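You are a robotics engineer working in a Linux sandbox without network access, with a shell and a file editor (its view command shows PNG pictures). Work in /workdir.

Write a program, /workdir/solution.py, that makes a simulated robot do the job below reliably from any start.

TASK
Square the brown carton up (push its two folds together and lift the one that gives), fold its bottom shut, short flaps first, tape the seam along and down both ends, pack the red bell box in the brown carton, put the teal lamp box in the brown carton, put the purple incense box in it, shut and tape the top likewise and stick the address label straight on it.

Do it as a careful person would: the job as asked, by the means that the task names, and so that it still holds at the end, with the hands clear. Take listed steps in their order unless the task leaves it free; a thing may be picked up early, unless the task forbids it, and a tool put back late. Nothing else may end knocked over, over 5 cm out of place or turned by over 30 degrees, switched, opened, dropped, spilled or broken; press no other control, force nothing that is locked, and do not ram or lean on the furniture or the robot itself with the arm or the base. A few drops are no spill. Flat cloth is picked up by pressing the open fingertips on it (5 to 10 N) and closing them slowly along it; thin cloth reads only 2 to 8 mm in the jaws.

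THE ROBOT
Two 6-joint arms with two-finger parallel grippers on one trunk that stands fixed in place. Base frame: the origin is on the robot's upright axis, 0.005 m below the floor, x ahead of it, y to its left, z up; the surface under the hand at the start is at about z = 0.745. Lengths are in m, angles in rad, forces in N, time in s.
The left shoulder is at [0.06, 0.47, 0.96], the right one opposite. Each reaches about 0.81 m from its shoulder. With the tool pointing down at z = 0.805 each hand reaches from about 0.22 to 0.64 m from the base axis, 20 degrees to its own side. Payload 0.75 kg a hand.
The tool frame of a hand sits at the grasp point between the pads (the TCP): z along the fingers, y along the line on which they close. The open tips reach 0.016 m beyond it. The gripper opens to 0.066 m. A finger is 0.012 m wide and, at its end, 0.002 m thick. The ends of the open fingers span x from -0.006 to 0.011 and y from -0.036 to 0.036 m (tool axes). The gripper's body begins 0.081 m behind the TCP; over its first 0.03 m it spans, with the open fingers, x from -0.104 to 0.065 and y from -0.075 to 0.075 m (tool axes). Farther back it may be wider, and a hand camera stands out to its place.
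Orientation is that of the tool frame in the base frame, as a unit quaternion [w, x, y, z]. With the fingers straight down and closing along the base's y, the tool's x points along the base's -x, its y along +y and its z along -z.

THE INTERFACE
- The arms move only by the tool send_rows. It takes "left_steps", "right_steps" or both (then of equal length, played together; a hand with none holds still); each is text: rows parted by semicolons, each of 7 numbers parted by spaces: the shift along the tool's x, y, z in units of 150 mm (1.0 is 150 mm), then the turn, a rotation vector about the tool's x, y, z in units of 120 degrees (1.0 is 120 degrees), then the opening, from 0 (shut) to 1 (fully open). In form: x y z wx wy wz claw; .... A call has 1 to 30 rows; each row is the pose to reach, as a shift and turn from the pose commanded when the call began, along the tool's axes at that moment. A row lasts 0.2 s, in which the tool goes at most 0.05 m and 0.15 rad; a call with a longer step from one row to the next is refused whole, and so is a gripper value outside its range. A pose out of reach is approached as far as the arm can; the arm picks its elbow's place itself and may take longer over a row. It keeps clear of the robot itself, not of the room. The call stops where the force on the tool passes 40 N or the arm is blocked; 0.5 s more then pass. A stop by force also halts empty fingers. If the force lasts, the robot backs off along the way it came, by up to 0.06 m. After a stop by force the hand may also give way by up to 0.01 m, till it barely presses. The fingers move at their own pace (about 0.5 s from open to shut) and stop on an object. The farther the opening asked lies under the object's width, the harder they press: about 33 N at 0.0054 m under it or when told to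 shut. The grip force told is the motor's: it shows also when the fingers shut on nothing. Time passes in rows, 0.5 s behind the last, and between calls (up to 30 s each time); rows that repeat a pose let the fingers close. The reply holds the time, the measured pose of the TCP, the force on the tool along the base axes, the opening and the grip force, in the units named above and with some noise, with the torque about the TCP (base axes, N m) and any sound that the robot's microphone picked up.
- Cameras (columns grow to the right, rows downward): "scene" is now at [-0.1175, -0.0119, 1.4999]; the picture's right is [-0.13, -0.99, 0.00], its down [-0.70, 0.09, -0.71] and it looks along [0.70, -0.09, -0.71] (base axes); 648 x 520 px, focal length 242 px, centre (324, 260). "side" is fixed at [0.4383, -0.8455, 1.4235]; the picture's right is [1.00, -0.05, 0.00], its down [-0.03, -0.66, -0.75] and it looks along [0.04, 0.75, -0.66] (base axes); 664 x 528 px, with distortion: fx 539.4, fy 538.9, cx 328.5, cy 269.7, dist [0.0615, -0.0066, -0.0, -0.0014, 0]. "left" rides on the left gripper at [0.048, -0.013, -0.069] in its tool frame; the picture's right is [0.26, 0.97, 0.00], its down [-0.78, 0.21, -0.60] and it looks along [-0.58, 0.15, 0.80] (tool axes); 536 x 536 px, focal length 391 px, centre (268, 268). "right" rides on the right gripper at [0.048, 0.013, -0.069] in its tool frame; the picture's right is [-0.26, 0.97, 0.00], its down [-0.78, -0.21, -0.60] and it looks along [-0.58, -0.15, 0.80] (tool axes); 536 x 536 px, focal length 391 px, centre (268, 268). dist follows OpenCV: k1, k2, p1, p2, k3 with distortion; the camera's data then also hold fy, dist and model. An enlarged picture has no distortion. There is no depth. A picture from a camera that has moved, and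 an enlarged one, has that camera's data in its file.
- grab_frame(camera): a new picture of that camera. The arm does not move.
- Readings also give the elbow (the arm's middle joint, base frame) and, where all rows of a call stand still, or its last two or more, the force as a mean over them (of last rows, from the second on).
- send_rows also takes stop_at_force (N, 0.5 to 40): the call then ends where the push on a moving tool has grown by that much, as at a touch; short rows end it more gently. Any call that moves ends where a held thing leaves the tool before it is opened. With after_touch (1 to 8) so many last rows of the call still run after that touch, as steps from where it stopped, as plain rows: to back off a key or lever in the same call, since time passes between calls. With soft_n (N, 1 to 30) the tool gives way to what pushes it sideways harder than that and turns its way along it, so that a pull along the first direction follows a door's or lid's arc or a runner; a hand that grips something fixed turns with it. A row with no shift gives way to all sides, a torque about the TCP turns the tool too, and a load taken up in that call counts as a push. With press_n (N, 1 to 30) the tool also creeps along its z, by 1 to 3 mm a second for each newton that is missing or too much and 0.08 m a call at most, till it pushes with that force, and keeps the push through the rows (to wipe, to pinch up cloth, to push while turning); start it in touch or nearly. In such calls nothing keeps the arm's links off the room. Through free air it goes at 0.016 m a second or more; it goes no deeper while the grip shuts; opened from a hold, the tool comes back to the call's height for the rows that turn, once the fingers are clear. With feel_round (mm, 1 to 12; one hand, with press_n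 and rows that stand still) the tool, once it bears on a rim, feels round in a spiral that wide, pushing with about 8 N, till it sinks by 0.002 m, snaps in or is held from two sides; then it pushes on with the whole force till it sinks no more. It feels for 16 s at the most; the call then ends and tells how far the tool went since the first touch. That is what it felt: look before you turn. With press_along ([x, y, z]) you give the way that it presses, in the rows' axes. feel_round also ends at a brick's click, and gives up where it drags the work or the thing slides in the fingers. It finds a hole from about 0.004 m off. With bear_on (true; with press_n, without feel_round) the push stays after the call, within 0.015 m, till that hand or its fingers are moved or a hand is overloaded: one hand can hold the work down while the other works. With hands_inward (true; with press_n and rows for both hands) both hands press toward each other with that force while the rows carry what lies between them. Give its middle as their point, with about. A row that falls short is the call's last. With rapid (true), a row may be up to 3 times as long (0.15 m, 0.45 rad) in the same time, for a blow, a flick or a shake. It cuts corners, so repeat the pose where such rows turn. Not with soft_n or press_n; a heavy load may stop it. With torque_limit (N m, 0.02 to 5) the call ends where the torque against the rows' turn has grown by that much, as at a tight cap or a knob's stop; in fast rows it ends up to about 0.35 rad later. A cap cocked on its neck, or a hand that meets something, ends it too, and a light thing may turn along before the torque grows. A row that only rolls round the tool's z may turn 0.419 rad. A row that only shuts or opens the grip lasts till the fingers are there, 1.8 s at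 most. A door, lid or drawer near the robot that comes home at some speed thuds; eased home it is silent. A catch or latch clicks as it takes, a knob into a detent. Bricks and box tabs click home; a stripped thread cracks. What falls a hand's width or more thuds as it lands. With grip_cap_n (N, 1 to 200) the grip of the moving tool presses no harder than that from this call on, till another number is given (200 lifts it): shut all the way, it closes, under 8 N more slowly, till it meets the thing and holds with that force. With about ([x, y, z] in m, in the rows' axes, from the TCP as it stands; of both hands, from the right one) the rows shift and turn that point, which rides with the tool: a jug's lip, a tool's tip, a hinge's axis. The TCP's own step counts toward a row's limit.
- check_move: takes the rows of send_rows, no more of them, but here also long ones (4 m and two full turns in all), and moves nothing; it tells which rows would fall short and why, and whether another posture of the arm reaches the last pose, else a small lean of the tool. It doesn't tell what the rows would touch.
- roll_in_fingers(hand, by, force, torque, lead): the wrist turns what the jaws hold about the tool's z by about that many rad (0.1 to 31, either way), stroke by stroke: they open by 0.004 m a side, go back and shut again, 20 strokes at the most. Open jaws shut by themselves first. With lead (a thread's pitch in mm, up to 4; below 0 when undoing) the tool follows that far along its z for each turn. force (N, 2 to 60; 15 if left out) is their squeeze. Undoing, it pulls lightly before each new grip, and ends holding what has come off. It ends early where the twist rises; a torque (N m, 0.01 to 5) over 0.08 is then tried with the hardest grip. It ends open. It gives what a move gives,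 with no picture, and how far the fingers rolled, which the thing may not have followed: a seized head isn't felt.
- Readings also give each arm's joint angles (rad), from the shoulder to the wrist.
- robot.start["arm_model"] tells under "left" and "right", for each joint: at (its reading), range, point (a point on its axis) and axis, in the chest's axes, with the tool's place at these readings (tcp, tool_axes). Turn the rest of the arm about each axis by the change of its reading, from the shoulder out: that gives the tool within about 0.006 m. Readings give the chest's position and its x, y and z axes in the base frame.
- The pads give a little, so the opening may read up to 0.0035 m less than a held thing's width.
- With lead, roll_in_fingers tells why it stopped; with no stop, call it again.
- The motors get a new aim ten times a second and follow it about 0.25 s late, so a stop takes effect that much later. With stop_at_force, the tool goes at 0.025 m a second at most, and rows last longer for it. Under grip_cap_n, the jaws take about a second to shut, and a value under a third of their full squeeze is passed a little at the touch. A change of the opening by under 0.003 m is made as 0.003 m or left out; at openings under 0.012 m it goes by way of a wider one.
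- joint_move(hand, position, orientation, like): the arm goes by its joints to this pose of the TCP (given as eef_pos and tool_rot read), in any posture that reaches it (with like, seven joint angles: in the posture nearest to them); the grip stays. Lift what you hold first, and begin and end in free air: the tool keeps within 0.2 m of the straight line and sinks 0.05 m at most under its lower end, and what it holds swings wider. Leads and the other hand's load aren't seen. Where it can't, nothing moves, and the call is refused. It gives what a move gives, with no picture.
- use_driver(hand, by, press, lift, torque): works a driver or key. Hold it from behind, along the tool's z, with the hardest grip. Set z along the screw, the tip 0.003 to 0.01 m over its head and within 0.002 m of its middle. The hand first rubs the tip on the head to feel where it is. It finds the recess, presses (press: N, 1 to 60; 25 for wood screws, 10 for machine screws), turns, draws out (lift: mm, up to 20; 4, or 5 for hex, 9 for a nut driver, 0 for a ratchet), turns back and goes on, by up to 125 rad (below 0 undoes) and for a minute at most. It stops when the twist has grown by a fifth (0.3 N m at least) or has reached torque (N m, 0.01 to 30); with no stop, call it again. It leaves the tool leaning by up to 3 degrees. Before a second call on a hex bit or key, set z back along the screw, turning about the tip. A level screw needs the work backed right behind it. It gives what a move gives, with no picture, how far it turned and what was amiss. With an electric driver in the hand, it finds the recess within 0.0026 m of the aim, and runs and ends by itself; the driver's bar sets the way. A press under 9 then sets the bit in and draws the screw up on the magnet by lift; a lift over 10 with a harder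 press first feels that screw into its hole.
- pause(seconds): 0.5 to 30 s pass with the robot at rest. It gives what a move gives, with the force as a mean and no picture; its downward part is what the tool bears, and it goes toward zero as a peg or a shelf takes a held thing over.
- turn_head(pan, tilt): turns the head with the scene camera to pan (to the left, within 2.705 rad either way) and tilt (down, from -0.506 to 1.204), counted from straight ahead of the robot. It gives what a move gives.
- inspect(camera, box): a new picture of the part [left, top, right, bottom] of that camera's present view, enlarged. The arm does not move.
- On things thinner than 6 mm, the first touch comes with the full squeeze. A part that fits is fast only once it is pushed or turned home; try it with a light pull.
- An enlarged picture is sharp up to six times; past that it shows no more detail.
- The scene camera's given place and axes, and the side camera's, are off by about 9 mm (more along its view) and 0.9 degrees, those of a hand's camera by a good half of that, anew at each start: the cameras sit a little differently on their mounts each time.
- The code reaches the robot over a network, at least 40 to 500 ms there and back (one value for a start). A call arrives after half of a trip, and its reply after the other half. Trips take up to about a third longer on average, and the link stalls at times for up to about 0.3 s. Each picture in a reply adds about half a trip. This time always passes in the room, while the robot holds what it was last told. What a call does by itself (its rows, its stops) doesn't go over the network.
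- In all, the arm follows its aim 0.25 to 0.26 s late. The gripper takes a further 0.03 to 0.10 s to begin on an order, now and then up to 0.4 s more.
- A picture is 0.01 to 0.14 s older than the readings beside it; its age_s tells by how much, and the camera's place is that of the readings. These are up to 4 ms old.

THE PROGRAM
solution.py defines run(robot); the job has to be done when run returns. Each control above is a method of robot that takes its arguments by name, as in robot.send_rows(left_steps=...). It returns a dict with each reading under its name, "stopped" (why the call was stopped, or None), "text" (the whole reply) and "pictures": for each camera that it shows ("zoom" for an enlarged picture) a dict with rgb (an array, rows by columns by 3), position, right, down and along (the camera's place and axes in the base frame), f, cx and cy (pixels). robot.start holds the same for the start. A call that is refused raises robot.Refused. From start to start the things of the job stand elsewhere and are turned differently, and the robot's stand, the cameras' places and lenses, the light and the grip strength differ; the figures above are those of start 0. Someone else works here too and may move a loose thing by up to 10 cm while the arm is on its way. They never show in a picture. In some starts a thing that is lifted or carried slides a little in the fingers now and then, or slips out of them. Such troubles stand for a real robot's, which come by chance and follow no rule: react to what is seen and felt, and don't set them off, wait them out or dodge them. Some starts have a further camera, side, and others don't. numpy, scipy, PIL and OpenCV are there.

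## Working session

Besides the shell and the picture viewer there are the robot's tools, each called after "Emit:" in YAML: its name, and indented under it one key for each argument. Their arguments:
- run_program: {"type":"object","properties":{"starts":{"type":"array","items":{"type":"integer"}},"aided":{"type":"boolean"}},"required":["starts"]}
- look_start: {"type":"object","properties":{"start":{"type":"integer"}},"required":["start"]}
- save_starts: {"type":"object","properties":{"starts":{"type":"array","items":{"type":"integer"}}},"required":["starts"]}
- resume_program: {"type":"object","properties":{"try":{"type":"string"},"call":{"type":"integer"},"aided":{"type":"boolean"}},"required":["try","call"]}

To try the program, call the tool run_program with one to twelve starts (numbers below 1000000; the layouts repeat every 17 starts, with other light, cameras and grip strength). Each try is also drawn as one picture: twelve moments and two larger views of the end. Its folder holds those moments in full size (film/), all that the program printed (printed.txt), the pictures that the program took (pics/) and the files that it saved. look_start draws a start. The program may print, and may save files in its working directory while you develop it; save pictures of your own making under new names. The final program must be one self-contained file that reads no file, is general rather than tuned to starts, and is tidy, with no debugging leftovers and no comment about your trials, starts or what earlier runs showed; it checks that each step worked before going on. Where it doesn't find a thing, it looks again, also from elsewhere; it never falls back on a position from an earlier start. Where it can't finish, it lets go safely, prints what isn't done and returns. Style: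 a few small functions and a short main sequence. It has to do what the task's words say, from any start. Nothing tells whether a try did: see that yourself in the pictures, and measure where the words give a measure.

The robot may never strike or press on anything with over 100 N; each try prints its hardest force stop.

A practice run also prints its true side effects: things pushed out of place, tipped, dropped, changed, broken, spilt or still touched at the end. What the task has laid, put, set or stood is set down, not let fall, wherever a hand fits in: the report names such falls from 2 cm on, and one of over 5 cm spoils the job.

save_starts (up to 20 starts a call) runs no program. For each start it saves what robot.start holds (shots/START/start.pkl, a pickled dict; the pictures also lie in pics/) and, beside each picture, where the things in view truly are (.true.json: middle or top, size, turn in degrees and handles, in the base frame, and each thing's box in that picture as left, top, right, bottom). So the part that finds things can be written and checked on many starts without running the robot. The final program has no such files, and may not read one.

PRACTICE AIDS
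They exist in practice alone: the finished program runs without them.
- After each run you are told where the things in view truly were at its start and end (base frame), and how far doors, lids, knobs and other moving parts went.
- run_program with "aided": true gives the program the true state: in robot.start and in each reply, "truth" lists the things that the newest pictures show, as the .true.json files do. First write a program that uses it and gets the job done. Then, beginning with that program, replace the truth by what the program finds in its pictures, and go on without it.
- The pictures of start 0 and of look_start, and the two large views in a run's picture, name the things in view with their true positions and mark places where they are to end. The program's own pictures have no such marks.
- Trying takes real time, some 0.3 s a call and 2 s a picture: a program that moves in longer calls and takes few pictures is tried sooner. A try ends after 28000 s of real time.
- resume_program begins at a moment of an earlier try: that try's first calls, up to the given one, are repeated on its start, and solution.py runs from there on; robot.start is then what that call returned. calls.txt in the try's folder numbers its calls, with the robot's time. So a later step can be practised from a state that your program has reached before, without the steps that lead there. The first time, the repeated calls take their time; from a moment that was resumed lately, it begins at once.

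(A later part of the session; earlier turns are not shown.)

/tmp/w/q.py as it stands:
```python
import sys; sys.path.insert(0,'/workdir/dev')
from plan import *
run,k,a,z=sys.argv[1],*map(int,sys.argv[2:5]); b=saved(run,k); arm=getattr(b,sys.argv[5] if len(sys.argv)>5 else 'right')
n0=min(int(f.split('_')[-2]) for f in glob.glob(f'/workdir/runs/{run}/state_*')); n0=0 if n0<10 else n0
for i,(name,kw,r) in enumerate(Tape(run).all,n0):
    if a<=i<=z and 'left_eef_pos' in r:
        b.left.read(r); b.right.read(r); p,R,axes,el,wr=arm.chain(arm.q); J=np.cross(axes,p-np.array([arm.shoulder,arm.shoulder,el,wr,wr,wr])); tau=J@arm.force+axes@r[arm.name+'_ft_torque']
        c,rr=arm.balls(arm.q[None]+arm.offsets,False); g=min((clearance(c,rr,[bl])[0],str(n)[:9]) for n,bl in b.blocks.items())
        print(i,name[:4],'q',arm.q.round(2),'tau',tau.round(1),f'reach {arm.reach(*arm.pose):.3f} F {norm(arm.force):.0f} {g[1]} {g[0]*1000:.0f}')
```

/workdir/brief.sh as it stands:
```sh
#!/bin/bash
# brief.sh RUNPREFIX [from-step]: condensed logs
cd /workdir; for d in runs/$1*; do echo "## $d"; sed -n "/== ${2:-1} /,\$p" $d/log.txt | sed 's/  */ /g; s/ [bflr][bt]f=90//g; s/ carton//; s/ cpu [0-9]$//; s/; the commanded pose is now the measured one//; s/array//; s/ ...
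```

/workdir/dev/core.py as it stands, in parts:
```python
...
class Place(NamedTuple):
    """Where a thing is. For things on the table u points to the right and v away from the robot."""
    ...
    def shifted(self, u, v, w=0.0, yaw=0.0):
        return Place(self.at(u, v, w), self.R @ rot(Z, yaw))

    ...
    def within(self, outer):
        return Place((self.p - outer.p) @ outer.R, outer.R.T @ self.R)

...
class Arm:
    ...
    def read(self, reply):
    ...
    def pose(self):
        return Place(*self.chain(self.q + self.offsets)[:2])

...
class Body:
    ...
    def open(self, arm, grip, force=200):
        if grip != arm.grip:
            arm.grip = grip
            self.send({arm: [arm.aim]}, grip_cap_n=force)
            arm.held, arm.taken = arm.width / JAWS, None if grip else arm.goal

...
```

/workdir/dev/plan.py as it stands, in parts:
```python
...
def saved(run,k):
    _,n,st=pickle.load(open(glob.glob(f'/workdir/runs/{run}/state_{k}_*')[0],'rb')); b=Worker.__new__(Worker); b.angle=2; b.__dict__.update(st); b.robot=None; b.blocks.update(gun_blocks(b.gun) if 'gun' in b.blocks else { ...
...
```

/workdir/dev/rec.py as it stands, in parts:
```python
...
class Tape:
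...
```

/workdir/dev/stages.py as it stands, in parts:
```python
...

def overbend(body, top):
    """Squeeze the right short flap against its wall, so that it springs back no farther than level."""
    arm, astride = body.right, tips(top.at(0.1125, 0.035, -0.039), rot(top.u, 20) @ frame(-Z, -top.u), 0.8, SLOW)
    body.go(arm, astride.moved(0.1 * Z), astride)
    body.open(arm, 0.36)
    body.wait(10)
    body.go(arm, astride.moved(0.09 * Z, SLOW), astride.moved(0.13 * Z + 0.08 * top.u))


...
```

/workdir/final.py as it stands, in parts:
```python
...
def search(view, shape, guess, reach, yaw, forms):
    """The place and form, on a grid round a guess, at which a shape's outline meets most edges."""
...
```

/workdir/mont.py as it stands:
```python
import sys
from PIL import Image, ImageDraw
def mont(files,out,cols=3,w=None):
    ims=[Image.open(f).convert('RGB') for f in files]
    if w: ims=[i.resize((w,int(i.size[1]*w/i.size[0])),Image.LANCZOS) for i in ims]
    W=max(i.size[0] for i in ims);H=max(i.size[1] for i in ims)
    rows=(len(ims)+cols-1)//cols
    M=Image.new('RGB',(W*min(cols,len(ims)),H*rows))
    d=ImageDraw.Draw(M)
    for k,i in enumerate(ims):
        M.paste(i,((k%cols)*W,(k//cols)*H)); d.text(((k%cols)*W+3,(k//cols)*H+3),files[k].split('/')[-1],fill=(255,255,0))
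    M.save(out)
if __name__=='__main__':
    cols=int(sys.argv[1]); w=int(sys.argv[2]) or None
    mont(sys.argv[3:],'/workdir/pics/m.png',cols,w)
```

Emit:
run_program:
  starts: [45,36,40,35,46]
  aided: true

```text
start 45: the program ran to its end; ended at 1425 s after 501 calls; force stops 0; side effects: carton back top is still touched; carton front top is still touched; picture: runs/094_start45/film.png
truly, at the start (base frame, m): brown carton middle [0.415, -0.123, 0.747], turned -114.0 degrees; red bell box middle [0.55, 0.154, 0.795], turned -104.0 degrees; brown carton inside top [0.374, -0.105, 0.834], turned -114.0 degrees; teal lamp box middle [0.526, 0.057, 0.788], turned -104.0 degrees; purple incense box middle [0.62, 0.085, 0.776], turned -104.0 degrees; address label middle [0.402, 0.139, 0.833], turned -104.0 degrees; red tape gun middle [0.333, -0.532, 0.787], turned -15.0 degrees; tape gun board middle [0.351, -0.54, 0.752], turned -103.0 degrees; brown carton right top flap middle [0.414, -0.347, 0.75], turned to -0.0 degrees (shut 90.0, open 0.0); brown carton back top flap middle [0.432, -0.316, 0.757], turned to 0.0 degrees (shut 90.0, open 0.0); brown carton back wall middle [0.346, -0.278, 0.757], turned to 178.0 degrees (shut 90.0, open 0.0); brown carton back bottom flap middle [0.26, -0.24, 0.757], turned to 0.0 degrees (shut 90.0, open 0.0); brown carton front top flap middle [0.5, -0.161, 0.747], turned to 0.0 degrees (shut 90.0, open 0.0)
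truly, at the end (base frame, m): brown carton middle [0.474, -0.127, 0.798], turned -69.0 degrees; red bell box middle [0.431, -0.091, 0.79], turned -69.0 degrees; brown carton inside top [0.393, -0.158, 0.753], turned -69.0 degrees; teal lamp box middle [0.451, -0.146, 0.779], turned -158.0 degrees; purple incense box middle [0.351, -0.144, 0.77], turned -69.0 degrees; address label middle [0.402, 0.139, 0.833], turned -104.0 degrees; brown carton left top flap middle [0.366, -0.085, 0.845], turned to 90.0 degrees (shut 90.0, open 0.0); brown carton front top flap middle [0.434, -0.142, 0.848], turned to 90.3 degrees (shut 90.0, open 0.0); brown carton left wall middle [0.35, -0.045, 0.798], turned to 89.1 degrees (shut 90.0, open 0.0); brown carton back top flap middle [0.353, -0.176, 0.848], turned to 90.3 degrees (shut 90.0, open 0.0); red tape gun middle [0.338, -0.521, 0.787], turned -3.0 degrees; brown carton left bottom flap middle [0.366, -0.085, 0.751], turned to 89.7 degrees (shut 90.0, open 0.0); tape gun board middle [0.349, -0.547, 0.752], turned -102.0 degrees; brown carton back wall middle [0.313, -0.191, 0.798], turned to 90.9 degrees (shut 90.0, open 0.0); brown carton front bottom flap middle [0.434, -0.142, 0.747], turned to 90.0 degrees (shut 90.0, open 0.0); brown carton back bottom flap middle [0.353, -0.176, 0.747], turned to 90.0 degrees (shut 90.0, open 0.0)
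truly, parts that move: brown carton right top flap turns from 90 (shut) to 0 (open) degrees: -0 at the start, -0 to 151.3 on the way, 92.1 at the end; brown carton back top flap turns from 90 (shut) to 0 (open) degrees: 0 at the start, -1.1 to 90.3 on the way, 90.3 at the end; brown carton back wall turns from 90 (shut) to 0 (open) degrees: 178 at the start, 45 to 178 on the way, 90.9 at the end; brown carton back bottom flap turns from 90 (shut) to 0 (open) degrees: 0 at the start, -1.9 to 90.3 on the way, 90 at the end; brown carton front top flap turns from 90 (shut) to 0 (open) degrees: 0 at the start, -0.9 to 90.3 on the way, 90.3 at the end; brown carton left wall turns from 90 (shut) to 0 (open) degrees: 2 at the start, 2 to 135 on the way, 89.1 at the end; brown carton left bottom flap turns from 90 (shut) to 0 (open) degrees: 0 at the start, -3.7 to 101.2 on the way, 89.7 at the end; brown carton front bottom flap turns from 90 (shut) to 0 (open) degrees: 0 at the start, -0.6 to 90.3 on the way, 90 at the end

start 36: the program ran to its end; ended at 1527 s after 525 calls; force stops 0; side effects: none; picture: runs/094_start36/film.png
truly, at the start (base frame, m): brown carton middle [0.491, -0.129, 0.747], turned -85.0 degrees; red bell box middle [0.504, 0.203, 0.794], turned -81.0 degrees; brown carton inside top [0.447, -0.132, 0.833], turned -85.0 degrees; teal lamp box middle [0.521, 0.104, 0.787], turned -81.0 degrees; purple incense box middle [0.596, 0.167, 0.775], turned -81.0 degrees; address label middle [0.374, 0.131, 0.832], turned -81.0 degrees; label feeder middle [0.4, 0.135, 0.794], turned -81.0 degrees; brown carton left bottom flap middle [0.398, -0.101, 0.754], turned to 0.0 degrees (shut 90.0, open 0.0); brown carton front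 bottom flap middle [0.397, -0.136, 0.747], turned to 0.0 degrees (shut 90.0, open 0.0); order board middle [0.468, 0.146, 0.751], turned -81.0 degrees; brown carton back bottom flap middle [0.411, -0.306, 0.756], turned to 0.0 degrees (shut 90.0, open 0.0); brown carton left wall middle [0.488, -0.094, 0.754], turned to 2.0 degrees (shut 90.0, open 0.0); brown carton right bottom flap middle [0.418, -0.34, 0.75], turned to -0.0 degrees (shut 90.0, open 0.0); brown carton back wall middle [0.505, -0.298, 0.756], turned to 178.0 degrees (shut 90.0, open 0.0); brown carton right wall middle [0.507, -0.333, 0.75], turned to 2.0 degrees (shut 90.0, open 0.0); brown carton left top flap middle [0.578, -0.087, 0.754], turned to 0.0 degrees (shut 90.0, open 0.0)
truly, at the end (base frame, m): brown carton middle [0.516, -0.127, 0.797], turned -70.0 degrees; red bell box middle [0.473, -0.09, 0.789], turned -67.0 degrees; brown carton inside top [0.435, -0.156, 0.753], turned -70.0 degrees; teal lamp box middle [0.49, -0.147, 0.778], turned -160.0 degrees; purple incense box middle [0.393, -0.141, 0.77], turned -70.0 degrees; address label middle [0.376, 0.131, 0.832], turned -81.0 degrees; brown carton right top flap middle [0.461, -0.233, 0.844], turned to 90.0 degrees (shut 90.0, open 0.0); brown carton right wall middle [0.476, -0.273, 0.797], turned to 88.5 degrees (shut 90.0, open 0.0); brown carton back top flap middle [0.395, -0.175, 0.848], turned to 90.3 degrees (shut 90.0, open 0.0); brown carton front top flap middle [0.476, -0.142, 0.848], turned to 90.2 degrees (shut 90.0, open 0.0); red tape gun middle [0.553, -0.545, 0.786], turned 11.0 degrees; brown carton back wall middle [0.354, -0.19, 0.797], turned to 91.5 degrees (shut 90.0, open 0.0); brown carton right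 bottom flap middle [0.461, -0.233, 0.75], turned to 89.7 degrees (shut 90.0, open 0.0); brown carton left top flap middle [0.41, -0.084, 0.844], turned to 90.0 degrees (shut 90.0, open 0.0); tape gun board middle [0.58, -0.535, 0.751], turned -81.0 degrees; label feeder middle [0.402, 0.135, 0.794], turned -81.0 degrees
truly, parts that move: brown carton left bottom flap turns from 90 (shut) to 0 (open) degrees: 0 at the start, 0 to 104.5 on the way, 89.7 at the end; brown carton front bottom flap turns from 90 (shut) to 0 (open) degrees: 0 at the start, -0.9 to 90.3 on the way, 90 at the end; brown carton back bottom flap turns from 90 (shut) to 0 (open) degrees: 0 at the start, -2 to 90.3 on the way, 90 at the end; brown carton left wall turns from 90 (shut) to 0 (open) degrees: 2 at the start, 2 to 135 on the way, 88.5 at the end; brown carton right bottom flap turns from 90 (shut) to 0 (open) degrees: -0 at the start, -0 to 148.8 on the way, 89.7 at the end; brown carton back wall turns from 90 (shut) to 0 (open) degrees: 178 at the start, 45 to 178 on the way, 91.5 at the end; brown carton right wall turns from 90 (shut) to 0 (open) degrees: 2 at the start, 2 to 135 on the way, 88.5 at the end; brown carton left top flap turns from 90 (shut) to 0 (open) degrees: 0 at the start, 0 to 100.5 on the way, 90 at the end

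start 40: the program ran to its end; ended at 658 s after 239 calls; force stops 0; side effects: order gun is still touched; carton is still touched; carton left bottom is still touched; picture: runs/094_start40/film.png
truly, at the start (base frame, m): brown carton middle [0.436, -0.104, 0.743], turned -94.0 degrees; red bell box middle [0.556, 0.175, 0.791], turned -97.0 degrees; brown carton inside top [0.392, -0.101, 0.83], turned -94.0 degrees; teal lamp box middle [0.545, 0.075, 0.783], turned -97.0 degrees; purple incense box middle [0.635, 0.115, 0.771], turned -97.0 degrees; address label middle [0.411, 0.141, 0.829], turned -97.0 degrees; brown carton back bottom flap middle [0.331, -0.267, 0.753], turned to 0.0 degrees (shut 90.0, open 0.0); brown carton back wall middle [0.425, -0.274, 0.753], turned to 178.0 degrees (shut 90.0, open 0.0); brown carton front bottom flap middle [0.343, -0.098, 0.743], turned to 0.0 degrees (shut 90.0, open 0.0); brown carton left bottom flap middle [0.349, -0.063, 0.75], turned to 0.0 degrees (shut 90.0, open 0.0); brown carton left wall middle [0.439, -0.069, 0.75], turned to 2.0 degrees (shut 90.0, open 0.0); brown carton back top flap middle [0.518, -0.28, 0.753], turned to 0.0 degrees (shut 90.0, open 0.0); label feeder middle [0.437, 0.138, 0.791], turned -97.0 degrees; brown carton front top flap middle [0.53, -0.111, 0.743], turned to 0.0 degrees (shut 90.0, open 0.0); brown carton left top flap middle [0.528, -0.076, 0.75], turned to 0.0 degrees (shut 90.0, open 0.0); order board middle [0.506, 0.13, 0.747], turned -97.0 degrees
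truly, at the end (base frame, m): brown carton middle [0.414, -0.171, 0.878], turned -90.0 degrees; red bell box middle [0.556, 0.175, 0.791], turned -97.0 degrees; brown carton inside top [0.501, -0.171, 0.922], turned -90.0 degrees; teal lamp box middle [0.545, 0.076, 0.783], turned -97.0 degrees; purple incense box middle [0.635, 0.115, 0.771], turned -97.0 degrees; address label middle [0.411, 0.141, 0.829], turned -97.0 degrees; brown carton left bottom flap middle [0.499, -0.094, 0.913], turned to 104.7 degrees (shut 90.0, open 0.0); brown carton left wall middle [0.501, -0.052, 0.877], turned to 87.8 degrees (shut 90.0, open 0.0); brown carton front bottom flap middle [0.432, -0.171, 0.968], turned to 23.9 degrees (shut 90.0, open 0.0); red tape gun middle [0.444, -0.436, 1.088], turned 0.0 degrees; brown carton back bottom flap middle [0.557, -0.177, 0.958], turned to 46.1 degrees (shut 90.0, open 0.0); brown carton left top flap middle [0.5, -0.052, 0.788], turned to -0.0 degrees (shut 90.0, open 0.0); brown carton front top flap middle [0.413, -0.171, 0.784], turned to -1.3 degrees (shut 90.0, open 0.0); brown carton right bottom flap middle [0.503, -0.253, 0.923], turned to 91.5 degrees (shut 90.0, open 0.0); brown carton back wall middle [0.588, -0.177, 0.877], turned to 92.2 degrees (shut 90.0, open 0.0); brown carton back top flap middle [0.581, -0.177, 0.784], turned to 8.9 degrees (shut 90.0, open 0.0)
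truly, parts that move: brown carton back bottom flap turns from 90 (shut) to 0 (open) degrees: 0 at the start, -0.1 to 79 on the way, 46.1 at the end; brown carton back wall turns from 90 (shut) to 0 (open) degrees: 178 at the start, 45 to 178 on the way, 92.2 at the end; brown carton front bottom flap turns from 90 (shut) to 0 (open) degrees: 0 at the start, -0.6 to 54.9 on the way, 23.9 at the end; brown carton left bottom flap turns from 90 (shut) to 0 (open) degrees: 0 at the start, 0 to 105.3 on the way, 104.7 at the end; brown carton left wall turns from 90 (shut) to 0 (open) degrees: 2 at the start, 2 to 135 on the way, 87.8 at the end; brown carton back top flap turns from 90 (shut) to 0 (open) degrees: 0 at the start, 0 to 11.6 on the way, 8.9 at the end; brown carton front top flap turns from 90 (shut) to 0 (open) degrees: 0 at the start, -1.8 to 1.6 on the way, -1.3 at the end; brown carton left top flap turns from 90 (shut) to 0 (open) degrees: 0 at the start, 0 to 0 on the way, -0 at the end

start 35: the program ran to its end; ended at 2003 s after 725 calls; force stops 2, the hardest at 40 N; side effects: order gun is still touched; picture: runs/094_start35/film.png
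truly, at the start (base frame, m): brown carton middle [0.416, -0.099, 0.736], turned -95.0 degrees; red bell box middle [0.521, 0.23, 0.784], turned -94.0 degrees; brown carton inside top [0.371, -0.095, 0.823], turned -95.0 degrees; teal lamp box middle [0.514, 0.131, 0.776], turned -94.0 degrees; purple incense box middle [0.603, 0.175, 0.764], turned -94.0 degrees; address label middle [0.378, 0.19, 0.821], turned -94.0 degrees; brown carton left bottom flap middle [0.329, -0.057, 0.743], turned to 0.0 degrees (shut 90.0, open 0.0); brown carton front bottom flap middle [0.322, -0.091, 0.736], turned to 0.0 degrees (shut 90.0, open 0.0); brown carton left wall middle [0.418, -0.064, 0.743], turned to 2.0 degrees (shut 90.0, open 0.0); label feeder middle [0.404, 0.189, 0.784], turned -94.0 degrees; brown carton back bottom flap middle [0.309, -0.261, 0.746], turned to 0.0 degrees (shut 90.0, open 0.0); brown carton left top flap middle [0.508, -0.071, 0.743], turned to 0.0 degrees (shut 90.0, open 0.0); brown carton back wall middle [0.402, -0.268, 0.746], turned to 178.0 degrees (shut 90.0, open 0.0); brown carton front top flap middle [0.509, -0.106, 0.736], turned to 0.0 degrees (shut 90.0, open 0.0); order board middle [0.473, 0.184, 0.74], turned -94.0 degrees; brown carton back top flap middle [0.496, -0.276, 0.746], turned to 0.0 degrees (shut 90.0, open 0.0)
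truly, at the end (base frame, m): brown carton middle [0.498, -0.102, 0.786], turned -71.0 degrees; red bell box middle [0.455, -0.062, 0.779], turned -69.0 degrees; brown carton inside top [0.416, -0.13, 0.742], turned -71.0 degrees; teal lamp box middle [0.47, -0.114, 0.768], turned -162.0 degrees; purple incense box middle [0.375, -0.113, 0.759], turned -71.0 degrees; address label middle [0.378, 0.19, 0.821], turned -94.0 degrees; red tape gun middle [0.347, 0.086, 0.964], turned -68.0 degrees; label feeder middle [0.404, 0.189, 0.784], turned -94.0 degrees; brown carton left top flap middle [0.392, -0.057, 0.833], turned to 90.0 degrees (shut 90.0, open 0.0); brown carton left wall middle [0.377, -0.016, 0.786], turned to 88.5 degrees (shut 90.0, open 0.0); order board middle [0.473, 0.184, 0.74], turned -94.0 degrees; brown carton left bottom flap middle [0.392, -0.057, 0.74], turned to 89.7 degrees (shut 90.0, open 0.0); brown carton front top flap middle [0.457, -0.116, 0.837], turned to 90.3 degrees (shut 90.0, open 0.0); brown carton back top flap middle [0.376, -0.148, 0.837], turned to 90.2 degrees (shut 90.0, open 0.0); brown carton back wall middle [0.335, -0.161, 0.787], turned to 91.5 degrees (shut 90.0, open 0.0); brown carton front bottom flap middle [0.457, -0.116, 0.736], turned to 90.0 degrees (shut 90.0, open 0.0)
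truly, parts that move: brown carton left bottom flap turns from 90 (shut) to 0 (open) degrees: 0 at the start, 0 to 108.3 on the way, 89.7 at the end; brown carton front bottom flap turns from 90 (shut) to 0 (open) degrees: 0 at the start, -0.5 to 90.3 on the way, 90 at the end; brown carton left wall turns from 90 (shut) to 0 (open) degrees: 2 at the start, 2 to 135 on the way, 88.5 at the end; brown carton back bottom flap turns from 90 (shut) to 0 (open) degrees: 0 at the start, -11.6 to 90.3 on the way, 90 at the end; brown carton left top flap turns from 90 (shut) to 0 (open) degrees: 0 at the start, 0 to 100.5 on the way, 90 at the end; brown carton back wall turns from 90 (shut) to 0 (open) degrees: 178 at the start, 45 to 178 on the way, 91.5 at the end; brown carton front top flap turns from 90 (shut) to 0 (open) degrees: 0 at the start, -2.1 to 90.3 on the way, 90.3 at the end; brown carton back top flap turns from 90 (shut) to 0 (open) degrees: 0 at the start, -0.3 to 90.3 on the way, 90.2 at the end

start 46: the program ran to its end; ended at 345 s after 128 calls; force stops 1, the hardest at 40 N; side effects: none; picture: runs/094_start46/film.png
truly, at the start (base frame, m): brown carton middle [0.385, -0.217, 0.742], turned -91.0 degrees; red bell box middle [0.514, 0.124, 0.79], turned -99.0 degrees; brown carton inside top [0.341, -0.217, 0.829], turned -91.0 degrees; teal lamp box middle [0.497, 0.025, 0.782], turned -99.0 degrees; purple incense box middle [0.589, 0.061, 0.77], turned -99.0 degrees; address label middle [0.367, 0.098, 0.827], turned -99.0 degrees; brown carton left wall middle [0.386, -0.182, 0.749], turned to 2.0 degrees (shut 90.0, open 0.0); brown carton left bottom flap middle [0.296, -0.181, 0.749], turned to 0.0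 degrees (shut 90.0, open 0.0); brown carton front bottom flap middle [0.292, -0.216, 0.742], turned to 0.0 degrees (shut 90.0, open 0.0); brown carton back wall middle [0.383, -0.387, 0.752], turned to 178.0 degrees (shut 90.0, open 0.0); brown carton back bottom flap middle [0.29, -0.386, 0.752], turned to 0.0 degrees (shut 90.0, open 0.0); brown carton left top flap middle [0.476, -0.183, 0.749], turned to 0.0 degrees (shut 90.0, open 0.0); brown carton front top flap middle [0.479, -0.218, 0.742], turned to 0.0 degrees (shut 90.0, open 0.0); brown carton back top flap middle [0.477, -0.388, 0.752], turned to 0.0 degrees (shut 90.0, open 0.0)
truly, at the end (base frame, m): brown carton middle [0.394, -0.184, 0.742], turned -92.0 degrees; red bell box middle [0.514, 0.124, 0.79], turned -99.0 degrees; brown carton inside top [0.349, -0.183, 0.829], turned -92.0 degrees; teal lamp box middle [0.497, 0.025, 0.782], turned -99.0 degrees; purple incense box middle [0.589, 0.061, 0.77], turned -99.0 degrees; address label middle [0.367, 0.098, 0.827], turned -99.0 degrees; brown carton back top flap middle [0.484, -0.331, 0.837], turned to 0.0 degrees (shut 90.0, open 0.0); brown carton back wall middle [0.39, -0.328, 0.837], turned to 147.7 degrees (shut 90.0, open 0.0); brown carton back bottom flap middle [0.296, -0.325, 0.837], turned to 0.0 degrees (shut 90.0, open 0.0); lantern plinth middle [0.798, -0.359, 1.425], turned -99.0 degrees; lantern parts board middle [0.827, -0.364, 1.361], turned -99.0 degrees; brown carton right bottom flap middle [0.299, -0.375, 0.788], turned to 0.0 degrees (shut 90.0, open 0.0); brown carton left top flap middle [0.485, -0.138, 0.791], turned to 0.0 degrees (shut 90.0, open 0.0); brown carton left wall middle [0.395, -0.135, 0.791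], turned to 32.3 degrees (shut 90.0, open 0.0)
truly, parts that move: brown carton left wall turns from 90 (shut) to 0 (open) degrees: 2 at the start, 2 to 88.6 on the way, 32.3 at the end; brown carton left bottom flap turns from 90 (shut) to 0 (open) degrees: 0 at the start, 0 to 0 on the way, 0 at the end; brown carton front bottom flap turns from 90 (shut) to 0 (open) degrees: 0 at the start, 0 to 1.2 on the way, 1.2 at the end; brown carton back wall turns from 90 (shut) to 0 (open) degrees: 178 at the start, 91.4 to 178 on the way, 147.7 at the end; brown carton back bottom flap turns from 90 (shut) to 0 (open) degrees: 0 at the start, 0 to 0 on the way, 0 at the end; brown carton left top flap turns from 90 (shut) to 0 (open) degrees: 0 at the start, 0 to 0 on the way, 0 at the end; brown carton front top flap turns from 90 (shut) to 0 (open) degrees: 0 at the start, 0 to 0.2 on the way, 0.2 at the end; brown carton back top flap turns from 90 (shut) to 0 (open) degrees: 0 at the start, 0 to 0 on the way, 0 at the end
```

```bash
cd /workdir; cat > odd.sh <<'E'
#!/bin/bash
# odd.sh RUNPREFIX: only the unusual lines of the logs
cd /workdir; python3 - "$@" <<'P'
import sys,glob,re
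for d in sorted(glob.glob(f'runs/{sys.argv[1]}*')):
    print('##',d[5:]); steps=[]
    for l in open(d+'/log.txt'):
        l=re.sub(r' +',' ',l.strip()).replace('; the commanded pose is now the measured one','').replace(' (the readings are from after the stop)','').replace('the force on the tool passed its limit at ','').replace('[ ','[').replace(', approached as far as the arm can','')
        if l.startswith('=='): steps.append(l.split()[1]+':'+l.split()[-2]); continue
        if 'overbend' in l and 'held thing' in l or ' rips ' in l or l.endswith('heard: snap') or l.startswith('gauge'): continue
        m=re.search(r'room (-?\d+)',l)
        if m and int(m[1])>=2: continue
        m=re.search(r'\] [a-z ]+ \[([\d., ]+)\] moved\[(.*?)\] (\S+)',l)
        if m:
            e=re.search(r'err\[(.*?)\]',l); big=max(abs(int(x)) for x in m[2].split())>15 or abs(int(m[3]))>5+9*('hand' in l)
            if float(m[1].split(',')[0])>.6 and not(e and max(abs(int(x)) for x in e[1].split())>4) and not(big and len(steps)>2 and 'box' not in l): continue
        print(re.sub(r' [bflr][bt]f=(89|90|91)','',l).replace(' carton','')[:210 if 'FAILED' in l else 130])
    print(*steps)
P
E
chmod +x odd.sh; ./odd.sh 094
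```

```text
## 094_start35
[11] teal lamp box [0.75] moved[-89 10] -3 0.06 err[-4 8] 1
[13] flat [0.83] moved[11 -4] -0 err[8 10] 1 0
[123] standing [0.83] moved[17 -3] -0 79.5 err[1 0 0] -0 90
[359] standing [0.68] moved[20 2] 1 88.3 err[0 0 0] -1 90
[369] roll:407: heard: snap, rip, rip, rip, rip
[401] tape gun in the hand [0.59, 0.7] moved[7 2] -3 err[-3 0 1] -3
[409] standing [0.67] moved[18 -2] 1 88.3 err[0 1 0] 0 90
[494] lying [0.85] moved[1 -6] 1 91.6 err[2 -5] -1 180
[695] roll:407: heard: rip, snap, rip
[699] roll:407: stopped in row 7 (right hand): 40 N
[701] roll:407: stopped (right hand): 40 N stopped (right hand): 40 N
[718] roll:407: heard: snap, rip, rip, rip, rip
FAILED Failed('there is no place where the arms can work') choose:316 < best:320 < tape_left_half:448 < lay_tape:466 [0.498, -0.102, 0.786] y-71.0 t90 lw=88
0:6 1:87 2:109 3:141 4:188 5:207 6:469 7:478 8:509 9:598 10:643 11:665
## 094_start36
[11] teal lamp box [0.86] moved[-60 29] 8 0.06 err[8 6] -1
[13] flat [0.79] moved[-1 9] -5 err[2 7] -1 0
[230] tape gun in the hand [0.56, 0.64] moved[0 -1] 7 err[-1 0 4] -4
[286] lying [0.87] moved[1 -8] 2 91.5 err[1 -5] 0 180
[525] label on the [0.54, 0.75] moved[-91 -84] 0 err[-231 11] -1 90
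FAILED Failed('the label does not lie straight on its flap') check:288 < stick_label:603 [0.516, -0.127, 0.797] y-70.0 t90
0:6 1:88 2:121 3:155 4:207 5:226 6:261 7:270 8:299 9:386 10:432 11:454 12:490 13:499
## 094_start40
[12] teal lamp box [0.58, 0.58] moved[-26 25] -6 0.06 err[-20 1] 1
[113] lying [0.67] moved[84 -4] 2 88.4 err[-1 14] -0 0
[196] standing [0.35, 0.61] moved[32 27] -16 88.0 err[-1 0 0] -0 90 bbf=62 fbf=31 lbf=88 lw=88 rbf=92
[202] tape gun [0.88] moved[1 16] -3 err[1 0] 0
[223] tape gun in the hand [0.59, 0.61] moved[8 5] -4 err[3 0 -3] -2
[225] standing [0.58, 0.51] moved[-2 3] -0 89.9 err[0 0 0] -0 90 bbf=46 btf=2 fbf=31 lbf=104 lw=88 rbf=92
[239] standing [0.43, 0.57] moved[7 60] -2 89.5 err[4 0 0] -1 90 bbf=46 btf=9 fbf=24 lbf=105 lw=88 rbf=92
FAILED Failed('the left hand cannot reach its work') allow:402 < follow:430 < move:417 < go:420 < lay_tape:464 [0.414, -0.171, 0.878] y-90.0 t90 bbf=46 btf=9 fbf=24 lbf=105 lw=88 rbf=92
0:6 1:89 2:114 3:145 4:197 5:219
## 094_start45
[11] teal lamp box [0.71] moved[-8 51] -15 0.06 err[25 1] -1
[13] flat [0.78] moved[-24 13] -10 err[6 0] 1 0
chose push_open [0.1, 16, 15] room 1 cpu 3
[163] standing [0.72] moved[18 -1] 1 83.4 err[-3 0 3] -0 90
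[237] lift_gun:369: right hand out of reach: row 11 (row 11: the arm would meet the robot's body; short by 0.003 m and 0.0 rad)
[289] tape gun [0.82] moved[8 -6] 12 err[0 -1] 0
[308] lying [0.92] moved[18 21] -12 90.9 err[-1 -2] 1 180
chose <lambda> [0, 38, 50] room 0 cpu 0
[477] tape gun [0.73] moved[8 -7] 11 err[0 -1] 0
[485] tape gun [0.78] moved[8 -6] 12 err[0 -1] 0
[493] tape gun [0.68] moved[10 -6] 11 err[2 -1] -0
[501] tape gun [0.81] moved[8 -6] 12 err[0 -1] 0
FAILED Failed('the right hand cannot reach its work') allow:402 < enter:376 < hover:363 < approach:32 < lift_gun:365 < best:320 < insist:328 < take_gun:382 [0.474, -0.127, 0.798] y-69.0 t90 lw=89
0:6 1:92 2:149 3:181 4:228 5:250 6:282 7:291 8:321 9:427 10:472
## 094_start46
[11] teal lamp box [0.8] moved[40 -3] -10 0.06 err[0 -15] -1
[13] flat [0.63] moved[33 11] 9 err[7 -15] -0 0
[27] survey:48: right hand out of reach: row 1 (row 1: the arm can't take that pose from this posture; short by 0.006 m and 0.07 r
[105] lead:120: stopped in row 13 (right hand): 40 N
[127] standing [0.4, 0.47] moved[-4 99] -20 88.4 err[-41 60 135] 3 0 lw=32
FAILED Failed('the left hand cannot reach its work') allow:402 < enter:376 < shear:196 < set_square:217 [0.394, -0.184, 0.742] y-92.0 t0 lw=32
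0:6 1:90 2:112
```

```bash
cd /workdir; awk '$1>=499 && $1<=512' runs/094_start36/trace.txt | cut -c1-75; python3 - <<'E'
import sys; sys.path.insert(0,'/workdir/dev')
from plan import *
b=saved('094_start36',13)
for i,(name,kw,r) in enumerate(Tape('094_start36').all):
    if 500<=i<=508 and 'left_eef_pos' in r:
        b.left.read(r); T={t['name']:t for t in r.get('truth') or []}; t=T.get('address label')
        if t: L=b.gauge@Place(np.array(t['centre']),rot(Z,t['yaw'])); P=b.left.pose.shifted(.003,0,.016).within(L); print(i,(P.p*1000).round(),P.R[:,2].round(2),P.R[:,1].round(2),t.get('handles'),t['size'])
E
grep -n "label" runs/094_start36/log.txt | cut -c1-120; python3 mont.py 2 500 runs/094_start36/p/50[01].png runs/094_start36/film/11*
```

```text
499 1444  | l F[ 9 -1  4] w0 | r F[-1  0 -8] w53 [0.516, -0.127, 0.797] y-7
501 1446 peel_label:585 | l F[ 9 -4  4] w20 | r F[-2  1 -8] w53 [0.516, -0.
502 1452 peel_label:585 | l F[ 2 -2  5] w20 | r F[-2  0 -7] w53 [0.516, -0.
503 1452 peel_label:585 | l F[ 2 -2  4] w20 | r F[-2  0 -8] w53 [0.516, -0.
504 1455 peel_label:586 | l F[-12   6  17] w20 | r F[-2  1 -6] w53 [0.516, 
505 1456 peel_label:586 | l F[-5  3  6] w0 | r F[-2  1 -8] w53 [0.516, -0.1
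506 1463 peel_label:586 | l F[ 0  1 -8] w0 | r F[-2  1 -7] w53 [0.516, -0.1
507 1470 peel_label:586 | l F[-6 12 -1] w0 | r F[-2  1 -7] w53 [0.516, -0.1
508 1477 peel_label:586 | l F[-12  18  -3] w0 | r F[-1  0 -7] w53 [0.516, -
509 1483 peel_label:586 | l F[ 10 -14  -5] w0 | r F[-1  1 -6] w53 [0.516, -
510 1484 stick_label:595 | l F[ 10 -16  -5] w0 | r F[ 0 -1 -7] w33 [0.516, 
511 1491 stick_label:595 | l F[ 10 -16  -5] w0 | r F[14  4 -2] w33 [0.516, 
512 1492 stick_label:595 | l F[ 10 -15  -6] w0 | r F[12  4 -2] w33 [0.516, 
501 [-233.  144.  310.] [ 0.21  0.56 -0.8 ] [-0.94  0.35  0.  ] None [0.076, 0.114, 0.0]
502 [ -0. -80.  48.] [-0.    0.64 -0.77] [-0.01  0.77  0.64] None [0.076, 0.114, 0.0]
503 [ -0. -82.  47.] [-0.    0.64 -0.77] [-0.01  0.77  0.64] None [0.076, 0.114, 0.0]
504 [ -0. -48.   1.] [ 0.01  0.64 -0.76] [0.   0.76 0.64] None [0.076, 0.114, 0.0]
505 [ -1. -47.   1.] [ 0.    0.64 -0.77] [0.   0.77 0.64] None [0.076, 0.114, 0.0]
506 [  0. -11. 108.] [-0.    0.64 -0.77] [-0.    0.77  0.64] None [0.076, 0.114, 0.0]
507 [115.  -8. 151.] [ 0.38  0.58 -0.72] [0.35 0.63 0.69] None [0.076, 0.114, 0.0]
508 [283. -32. 150.] [ 0.75  0.16 -0.65] [0.63 0.14 0.76] None [0.076, 0.114, 0.0]
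108:== 13 stick_label call 499 t=1444
109:[500] address label [1.0] moved[0 0] 0 err[1 0] 0 
110:[525] label on the carton [0.54, 0.75] moved[-91 -84] 0 err[-231   11] -1 90 btf=90 ftf=90 ltf=90 rbf=90 rtf=90
111:FAILED Failed('the label does not lie straight on its flap') check:288 < stick_label:603 [0.516, -0.127, 0.797] y-70
```

View /workdir/pics/m.png

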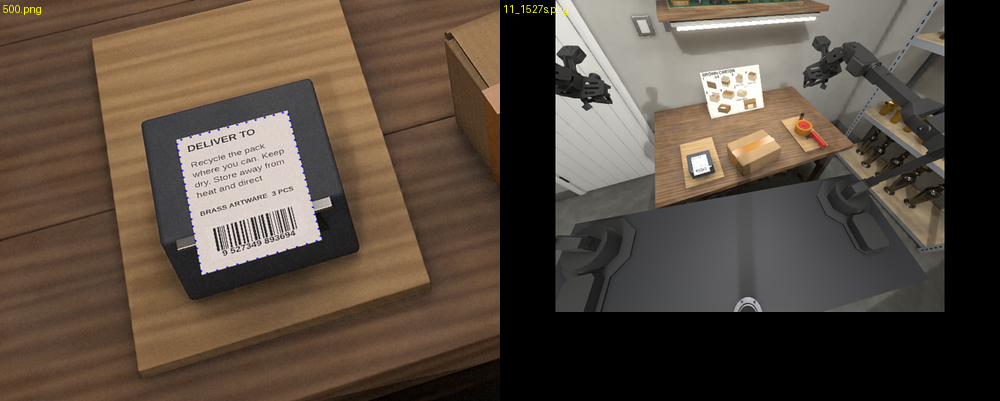

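```bash
cd /workdir; cat > tr.sh <<'E'
#!/bin/bash
# tr.sh RUN A Z: condensed trace
awk -v a=$2 -v z=$3 '$1>=a && $1<=z' /workdir/runs/$1/trace.txt | sed -E 's/^([0-9]+) [0-9]+ /\1 /; s/ +/ /g; s/\[ /[/g; s/ \| [lr] F/ /g; s/0\.([0-9]+)/.\1/g; s/,//g; s/ t90//' | awk '{k=$0; sub(/^[0-9]+ [^ ]+ \[[^]]*\]/,"",k); sub(/\[[^]]*\]/,"",k); if(k!=p) print; p=k}' | cut -c1-${4:-130}
E
chmod +x tr.sh; ./brief.sh 094_start40 2 | sed -n 1,12p; ./tr.sh 094_start40 165 195; python3 /tmp/w/sq.py 094_start46 094_start45; ./tr.sh 094_start46 105 112; ./brief.sh 094_start46 | head -7
```

```text
## runs/094_start40
== 2 set_square call 114 t=320
 chose work_at (([0.3 , -0.06]), 25, 'az', -72) room 12
[115] lying [0.82] m[14 0] -0 93.1 err[0 0] -0 0 
 chose stand_up [0.05, 14] room 16
[128] standing [0.82] m[-2 -1] -0 88.5 err[0 1 0] 0 90 
[144] standing [0.8] m[0 -2] -0 90.2 err[-1 1 0] 0 90 lw=90
== 3 fold_flaps call 145 t=412
[168] standing [0.75] m[1 1] -1 88.2 err[1 0 0] 0 90 lbf=105 lw=88 rbf=101
 chose <lambda> 34 room 14
[196] standing [0.35, 0.61] m[32 27] -16 88.0 err[-1 0 0] -0 90 bbf=62 fbf=31 lbf=88 lw=88 rbf=92
== 4 take_gun call 197 t=567
165 overbend:286 [-5 9 4] w0 [4 1 9] w23 [.322 -.18 .878] y-72.0 lbf=105 lw=89 rbf=151
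166 overbend:287 [-2 4 5] w0 [-5 -2 2] w53 [.322 -.18 .878] y-72.0 lbf=105 lw=89 rbf=136
167 overbend:287 [-7 12 3] w0 [1 1 -6] w53 [.322 -.18 .878] y-73.0 lbf=105 lw=88 rbf=101
169 fold_long:297 [-7 12 2] w0 [0 1 -7] w33 [.322 -.18 .878] y-73.0 lbf=105 lw=88 rbf=101
174 fold_long:298 [-7 12 3] w0 [14 1 0] w2 [.321 -.18 .878] y-73.0 lbf=105 lw=88 rbf=92
175 fold_long:298 [-7 11 2] w0 [2 2 5] w2 [.323 -.179 .878] y-73.0 bbf=78 lbf=105 lw=88 rbf=92
176 fold_flaps:317 [7 -13 -1] w0 [2 1 6] w2 [.323 -.179 .878] y-73.0 bbf=78 lbf=89 lw=88 rbf=92
177 fold_long:297 [5 -13 -3] w33 [1 1 7] w2 [.323 -.179 .878] y-73.0 bbf=78 lbf=89 lw=88 rbf=92
180 fold_long:298 [-2 10 2] w33 [-2 1 7] w2 [.323 -.179 .878] y-73.0 bbf=79 lbf=89 lw=88 rbf=92
181 fold_long:298 [-3 11 2] w2 [-2 1 7] w2 [.323 -.179 .878] y-73.0 bbf=79 lbf=89 lw=88 rbf=92
182 fold_long:298 [-7 7 5] w2 [-2 1 6] w2 [.323 -.179 .878] y-73.0 bbf=79 fbf=54 lbf=89 lw=88 rbf=92
183 fold_flaps:319 [-8 8 4] w2 [-3 0 7] w2 [.323 -.179 .878] y-73.0 bbf=79 fbf=55 lbf=89 lw=88 rbf=92
184 fold_flaps:320 [10 -10 0] w2 [-1 0 5] w2 [.323 -.178 .878] y-73.0 bbf=79 fbf=32 lbf=89 lw=88 rbf=92
185 fold_flaps:320 [8 -10 -6] w34 [-2 1 6] w2 [.323 -.178 .878] y-73.0 bbf=79 fbf=31 lbf=89 lw=88 rbf=92
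187 fold_flaps:323 [6 -8 -4] w66 [-2 1 6] w2 [.323 -.178 .878] y-73.0 bbf=79 fbf=31 lbf=89 lw=88 rbf=92
190 fold_flaps:324 [-9 9 7] w66 [-1 1 5] w2 [.325 -.178 .878] y-74.0 bbf=79 fbf=48 lbf=89 lw=88 rbf=92
191 fold_flaps:325 [-8 9 6] w66 [-2 0 -2] w2 [.325 -.179 .878] y-74.0 bbf=72 fbf=48 lbf=89 lw=88 rbf=92
192 fold_flaps:325 [-7 8 6] w66 [3 0 -5] w17 [.325 -.179 .878] y-74.0 bbf=65 fbf=48 lbf=89 lw=88 rbf=92
193 fold_flaps:325 [-5 7 2] w66 [-10 2 5] w17 [.348 -.183 .885] y-85.0 bbf=62 fbf=31 lbf=88 lw=88 rbf=92
194 fold_flaps:326 [-1 -3 14] w66 [-9 3 4] w17 [.356 -.178 .878] y-89.0 bbf=62 fbf=31 lbf=88 lw=88 rbf=92
094_start46
99 c[-4 2] y-0 t0 w8 L[0 -20 2] F[5 8 9] R[6 -22 20] F[21 6 -6] 
100 c[1 2] y-0 t0 w14 L[0 -20 2] F[-15 -1 13] R[2 -22 38] F[10 -0 -8] 
101 c[10 2] y-0 t0 w20 L[1 -20 2] F[9 10 -3] R[-2 -22 55] F[7 -1 -8] 
102 c[23 2] y-0 t0 w28 L[1 -20 2] F[8 10 -3] R[-11 -22 77] F[7 0 -6] 
103 c[36 4] y-0 t0 w35 L[-0 -20 2] F[-9 -1 11] R[-23 -23 95] F[6 -1 -5] 
104 c[41 6] y-1 t0 w70 L[-23 -19 7] F[4 5 -5] R[-104 -20 158] F[12 -2 5] 
105 c[48 8] y-1 t0 w89 L[-44 -15 2] F[-2 0 2] R[-154 -21 163] F[-2 5 5] STOP
106 c[48 8] y-1 t0 w88 L[-44 -15 2] F[2 1 -4] R[-153 -21 163] F[0 5 5] 
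107 c[48 8] y-1 t0 w88 L[-44 -15 2] F[2 1 -3] R[-153 -21 163] F[1 1 2] 
094_start45
113 c[6 6] y-1 t0 w7 L[-4 -22 -3] F[-2 23 -4] R[7 -22 20] F[17 -1 -14] 
114 c[17 10] y-1 t5 w5 L[-3 -23 1] F[-9 12 -3] R[6 -25 38] F[1 6 -12] 
115 c[55 -17] y4 t1 w2 L[-4 4 -2] F[-1 3 7] R[-28 -18 59] F[-7 7 -7] 
136 c[14 -7] y8 t0 w8 L[-5 -25 -3] F[-5 18 -4] R[7 -20 21] F[24 -2 -10] 
137 c[28 -3] y8 t1 w14 L[-6 -24 -2] F[-5 17 -5] R[3 -20 40] F[10 9 -6] 
138 c[43 -1] y8 t1 w20 L[-4 -24 -2] F[-15 2 8] R[-2 -21 57] F[8 6 -4] 
139 c[65 2] y8 t0 w28 L[-5 -23 -2] F[-16 -5 10] R[-11 -23 76] F[8 -2 -7] 
140 c[84 7] y7 t0 w35 L[-5 -23 -2] F[-19 -14 11] R[-21 -18 94] F[6 -2 -7] 
141 c[96 10] y8 t0 w70 L[-26 -18 10] F[1 12 -4] R[-103 -22 158] F[20 -14 18] 
142 c[150 14] y8 t4 w128 L[-90 -14 6] F[-4 9 -6] R[-242 -21 124] F[12 -1 9] 
105 lead:120 [0 2 2] w65 [6 2 5] w46 [.392 -.265 .742] y-92.0 t0 lw=89
106 lead:120 [1 -2 -4] w66 [5 0 5] w46 [.392 -.265 .742] y-92.0 t0 lw=88
112 [6 0 -1] w66 [3 0 3] w46 [.392 -.265 .742] y-92.0 t0 lw=88
## runs/094_start46
== 1 square call 90 t=225
 chose push_open [0.06, 23, 15] room 14
[97] lying [0.75] m[0 0] -0 1.9 err[0 0] -0 0
[105] lead:120: stopped in row 13 (right hand): the force on the tool passed its limit at 40 N (the readings are from after the stop)
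[111] lying [0.82] m[-23 7] -1 88.5 err[0 0] -0 0 lw=88
== 2 set_square call 112 t=287
```

```bash
cd /workdir; python3 /tmp/w/q.py 094_start46 1 103 106;  python3 /tmp/w/q.py 094_start46 1 103 106 left; ./brief.sh 094_start45 | sed -n 3,12p; grep gauge runs/094_start45/log.txt; ./brief.sh 094_start35 5 140 | grep -v "rips 0\|chose\|standing\|tape gun \[" | sed -n '3,32p'
```

```text
103 send q [-0.17  0.07  2.24  0.02  0.8  -1.78] tau [-2.   1.3  0.9 -1.  -0.2  0. ] reach 0.315 F 8 roll 56
104 send q [ 0.1  -0.07  2.16  0.    1.01 -1.5 ] tau [-3.5 -1.1  0.3 -2.1  1.  -0.1] reach 0.335 F 13 roll 154
105 send q [ 0.23 -0.05  2.12  0.01  1.03 -1.37] tau [ 0.2 -1.7 -3.3  0.2 -1.  -0. ] reach 0.345 F 8 platform 166
106 join q [ 0.23 -0.05  2.12  0.01  1.03 -1.37] tau [-0.5 -1.7 -2.9 -0.1 -0.8 -0. ] reach 0.345 F 7 platform 166
103 send q [-1.06  0.99  1.15 -0.64  0.19 -0.58] tau [ 2.3 -5.2 -1.   0.3  0.1  0.2] reach 0.539 F 15 table 9
104 send q [-1.01  0.93  1.35 -2.12  0.19  0.87] tau [ 1.5  2.2 -0.1 -0.1 -0.6  0. ] reach 0.508 F 9 table 13
105 send q [-0.99  0.92  1.39 -2.15  0.21  0.9 ] tau [ 1.1 -0.8 -0.1 -0.1 -0.2 -0.1] reach 0.502 F 3 table 8
106 join q [-0.99  0.91  1.39 -2.16  0.21  0.91] tau [ 0.1  1.9  0.6 -0.  -0.1 -0. ] reach 0.502 F 4 table 9
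 chose push_open [0.1, 16, 15] room 4
[96] lying [0.83] m[-8 15] -10 2.3 err[-1 1] -0 0
[100] lying [0.85] m[-6 16] -11 2.3 err[-1 0] 0 0
[104] lying [0.86] m[-6 17] -11 2.3 err[-1 1] -0 0
[111] lying [0.86] m[0 0] -0 2.5 err[-1 1] -0 0
[119] lying [0.76] m[-27 -21] 5 4.5 err[0 0] 0 1
 chose push_open [0.1, 16, 15] room 1
[124] lying [0.86] m[-6 4] -1 2.5 err[-1 0] -0 0
[128] lying [0.87] m[-2 4] -2 2.5 err[-1 0] 1 0
[134] lying [0.85] m[0 0] -0 2.6 err[-1 0] 1 0
   gauge [ 8.4 -5.4  3. ] -0.32 [-8.  3.  0.] [ 7. -6. -0.]
[210] tape gun in the hand [0.72] m[11 6] -5 err[-2 0 1] -3 
[214] rips 1 fk 132,0,-36 -70 true 132,1,-38 -70 dh 0,3,-1 F10,-5,-12
[215] rips 1 fk 129,-2,-8 -70 true 132,-2,-25 -66 dh -2,3,1 F10,-5,-17
[217] rips 1 fk 110,0,28 -8 true 111,5,26 -8 dh 0,1,-2 F0,0,-15
[219] rips 6 fk -4,0,14 -10 true -9,-1,14 -11 dh 0,1,-2 F-4,-9,4
[225] rips 5 fk -145,-2,10 54 true -147,1,6 53 dh 2,-2,0 F-3,-21,-4
[235] rips 1 fk -124,-3,1 75 true -136,-1,-26 66 dh 4,-2,3 F1,25,-9
[242] roll:407: heard: snap
[247] tape gun in the hand [0.66] m[5 0] -3 err[-2 0 1] -6 
[274] tape gun in the hand [0.66] m[7 7] -7 err[-2 0 -1] -3 
[281] rips 1 fk 135,-1,-37 -70 true 137,-2,-38 -70 dh 1,2,0 F8,-7,-17
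[284] rips 1 fk 109,2,31 -8 true 110,5,29 -8 dh 0,1,-2 F1,-1,-13
[286] rips 6 fk -4,1,13 -10 true -9,-1,14 -11 dh 1,0,-1 F-5,-10,5
[293] rips 5 fk -146,0,8 54 true -148,4,5 53 dh 1,-3,0 F-2,-21,-3
[303] rips 1 fk -121,-1,3 76 true -122,2,-1 74 dh 1,-3,1 F1,16,-8
[310] roll:407: heard: snap
[315] tape gun in the hand [0.74] m[2 1] -1 err[-3 1 1] -6 
[322] rips 1 fk 135,1,-40 -70 true 134,1,-44 -69 dh -1,2,-1 F11,-6,-13
[323] rips 1 fk 130,-2,-8 -70 true 135,1,-35 -63 dh -3,1,2 F10,-5,-17
[327] rips 6 fk -5,-1,15 -10 true -11,-3,14 -12 dh 1,0,-3 F-5,-10,4
[334] rips 5 fk -147,0,11 54 true -146,6,6 53 dh 3,-3,-2 F-2,-21,-4
[353] roll:407: heard: snap
[358] tape gun in the hand [0.73] m[2 1] -0 err[-3 1 1] -4 
[365] rips 1 fk 137,0,-40 -70 true 136,1,-43 -70 dh -1,3,-2 F11,-7,-13
[368] rips 1 fk 108,0,29 -8 true 108,6,25 -8 dh 0,1,-4 F2,-1,-14
[369] roll:407: heard: snap, rip, rip, rip, rip
[370] rips 6 fk -4,0,14 -10 true -13,-1,14 -12 dh 0,1,-3 F-5,-9,4
[377] rips 5 fk -147,-1,10 54 true -147,8,6 53 dh 3,-2,-1 F-2,-20,-4
[389] rips 1 fk -114,-2,3 79 true -118,2,-14 74 dh 4,-3,1 F0,16,-5
[395] roll:407: heard: snap
```

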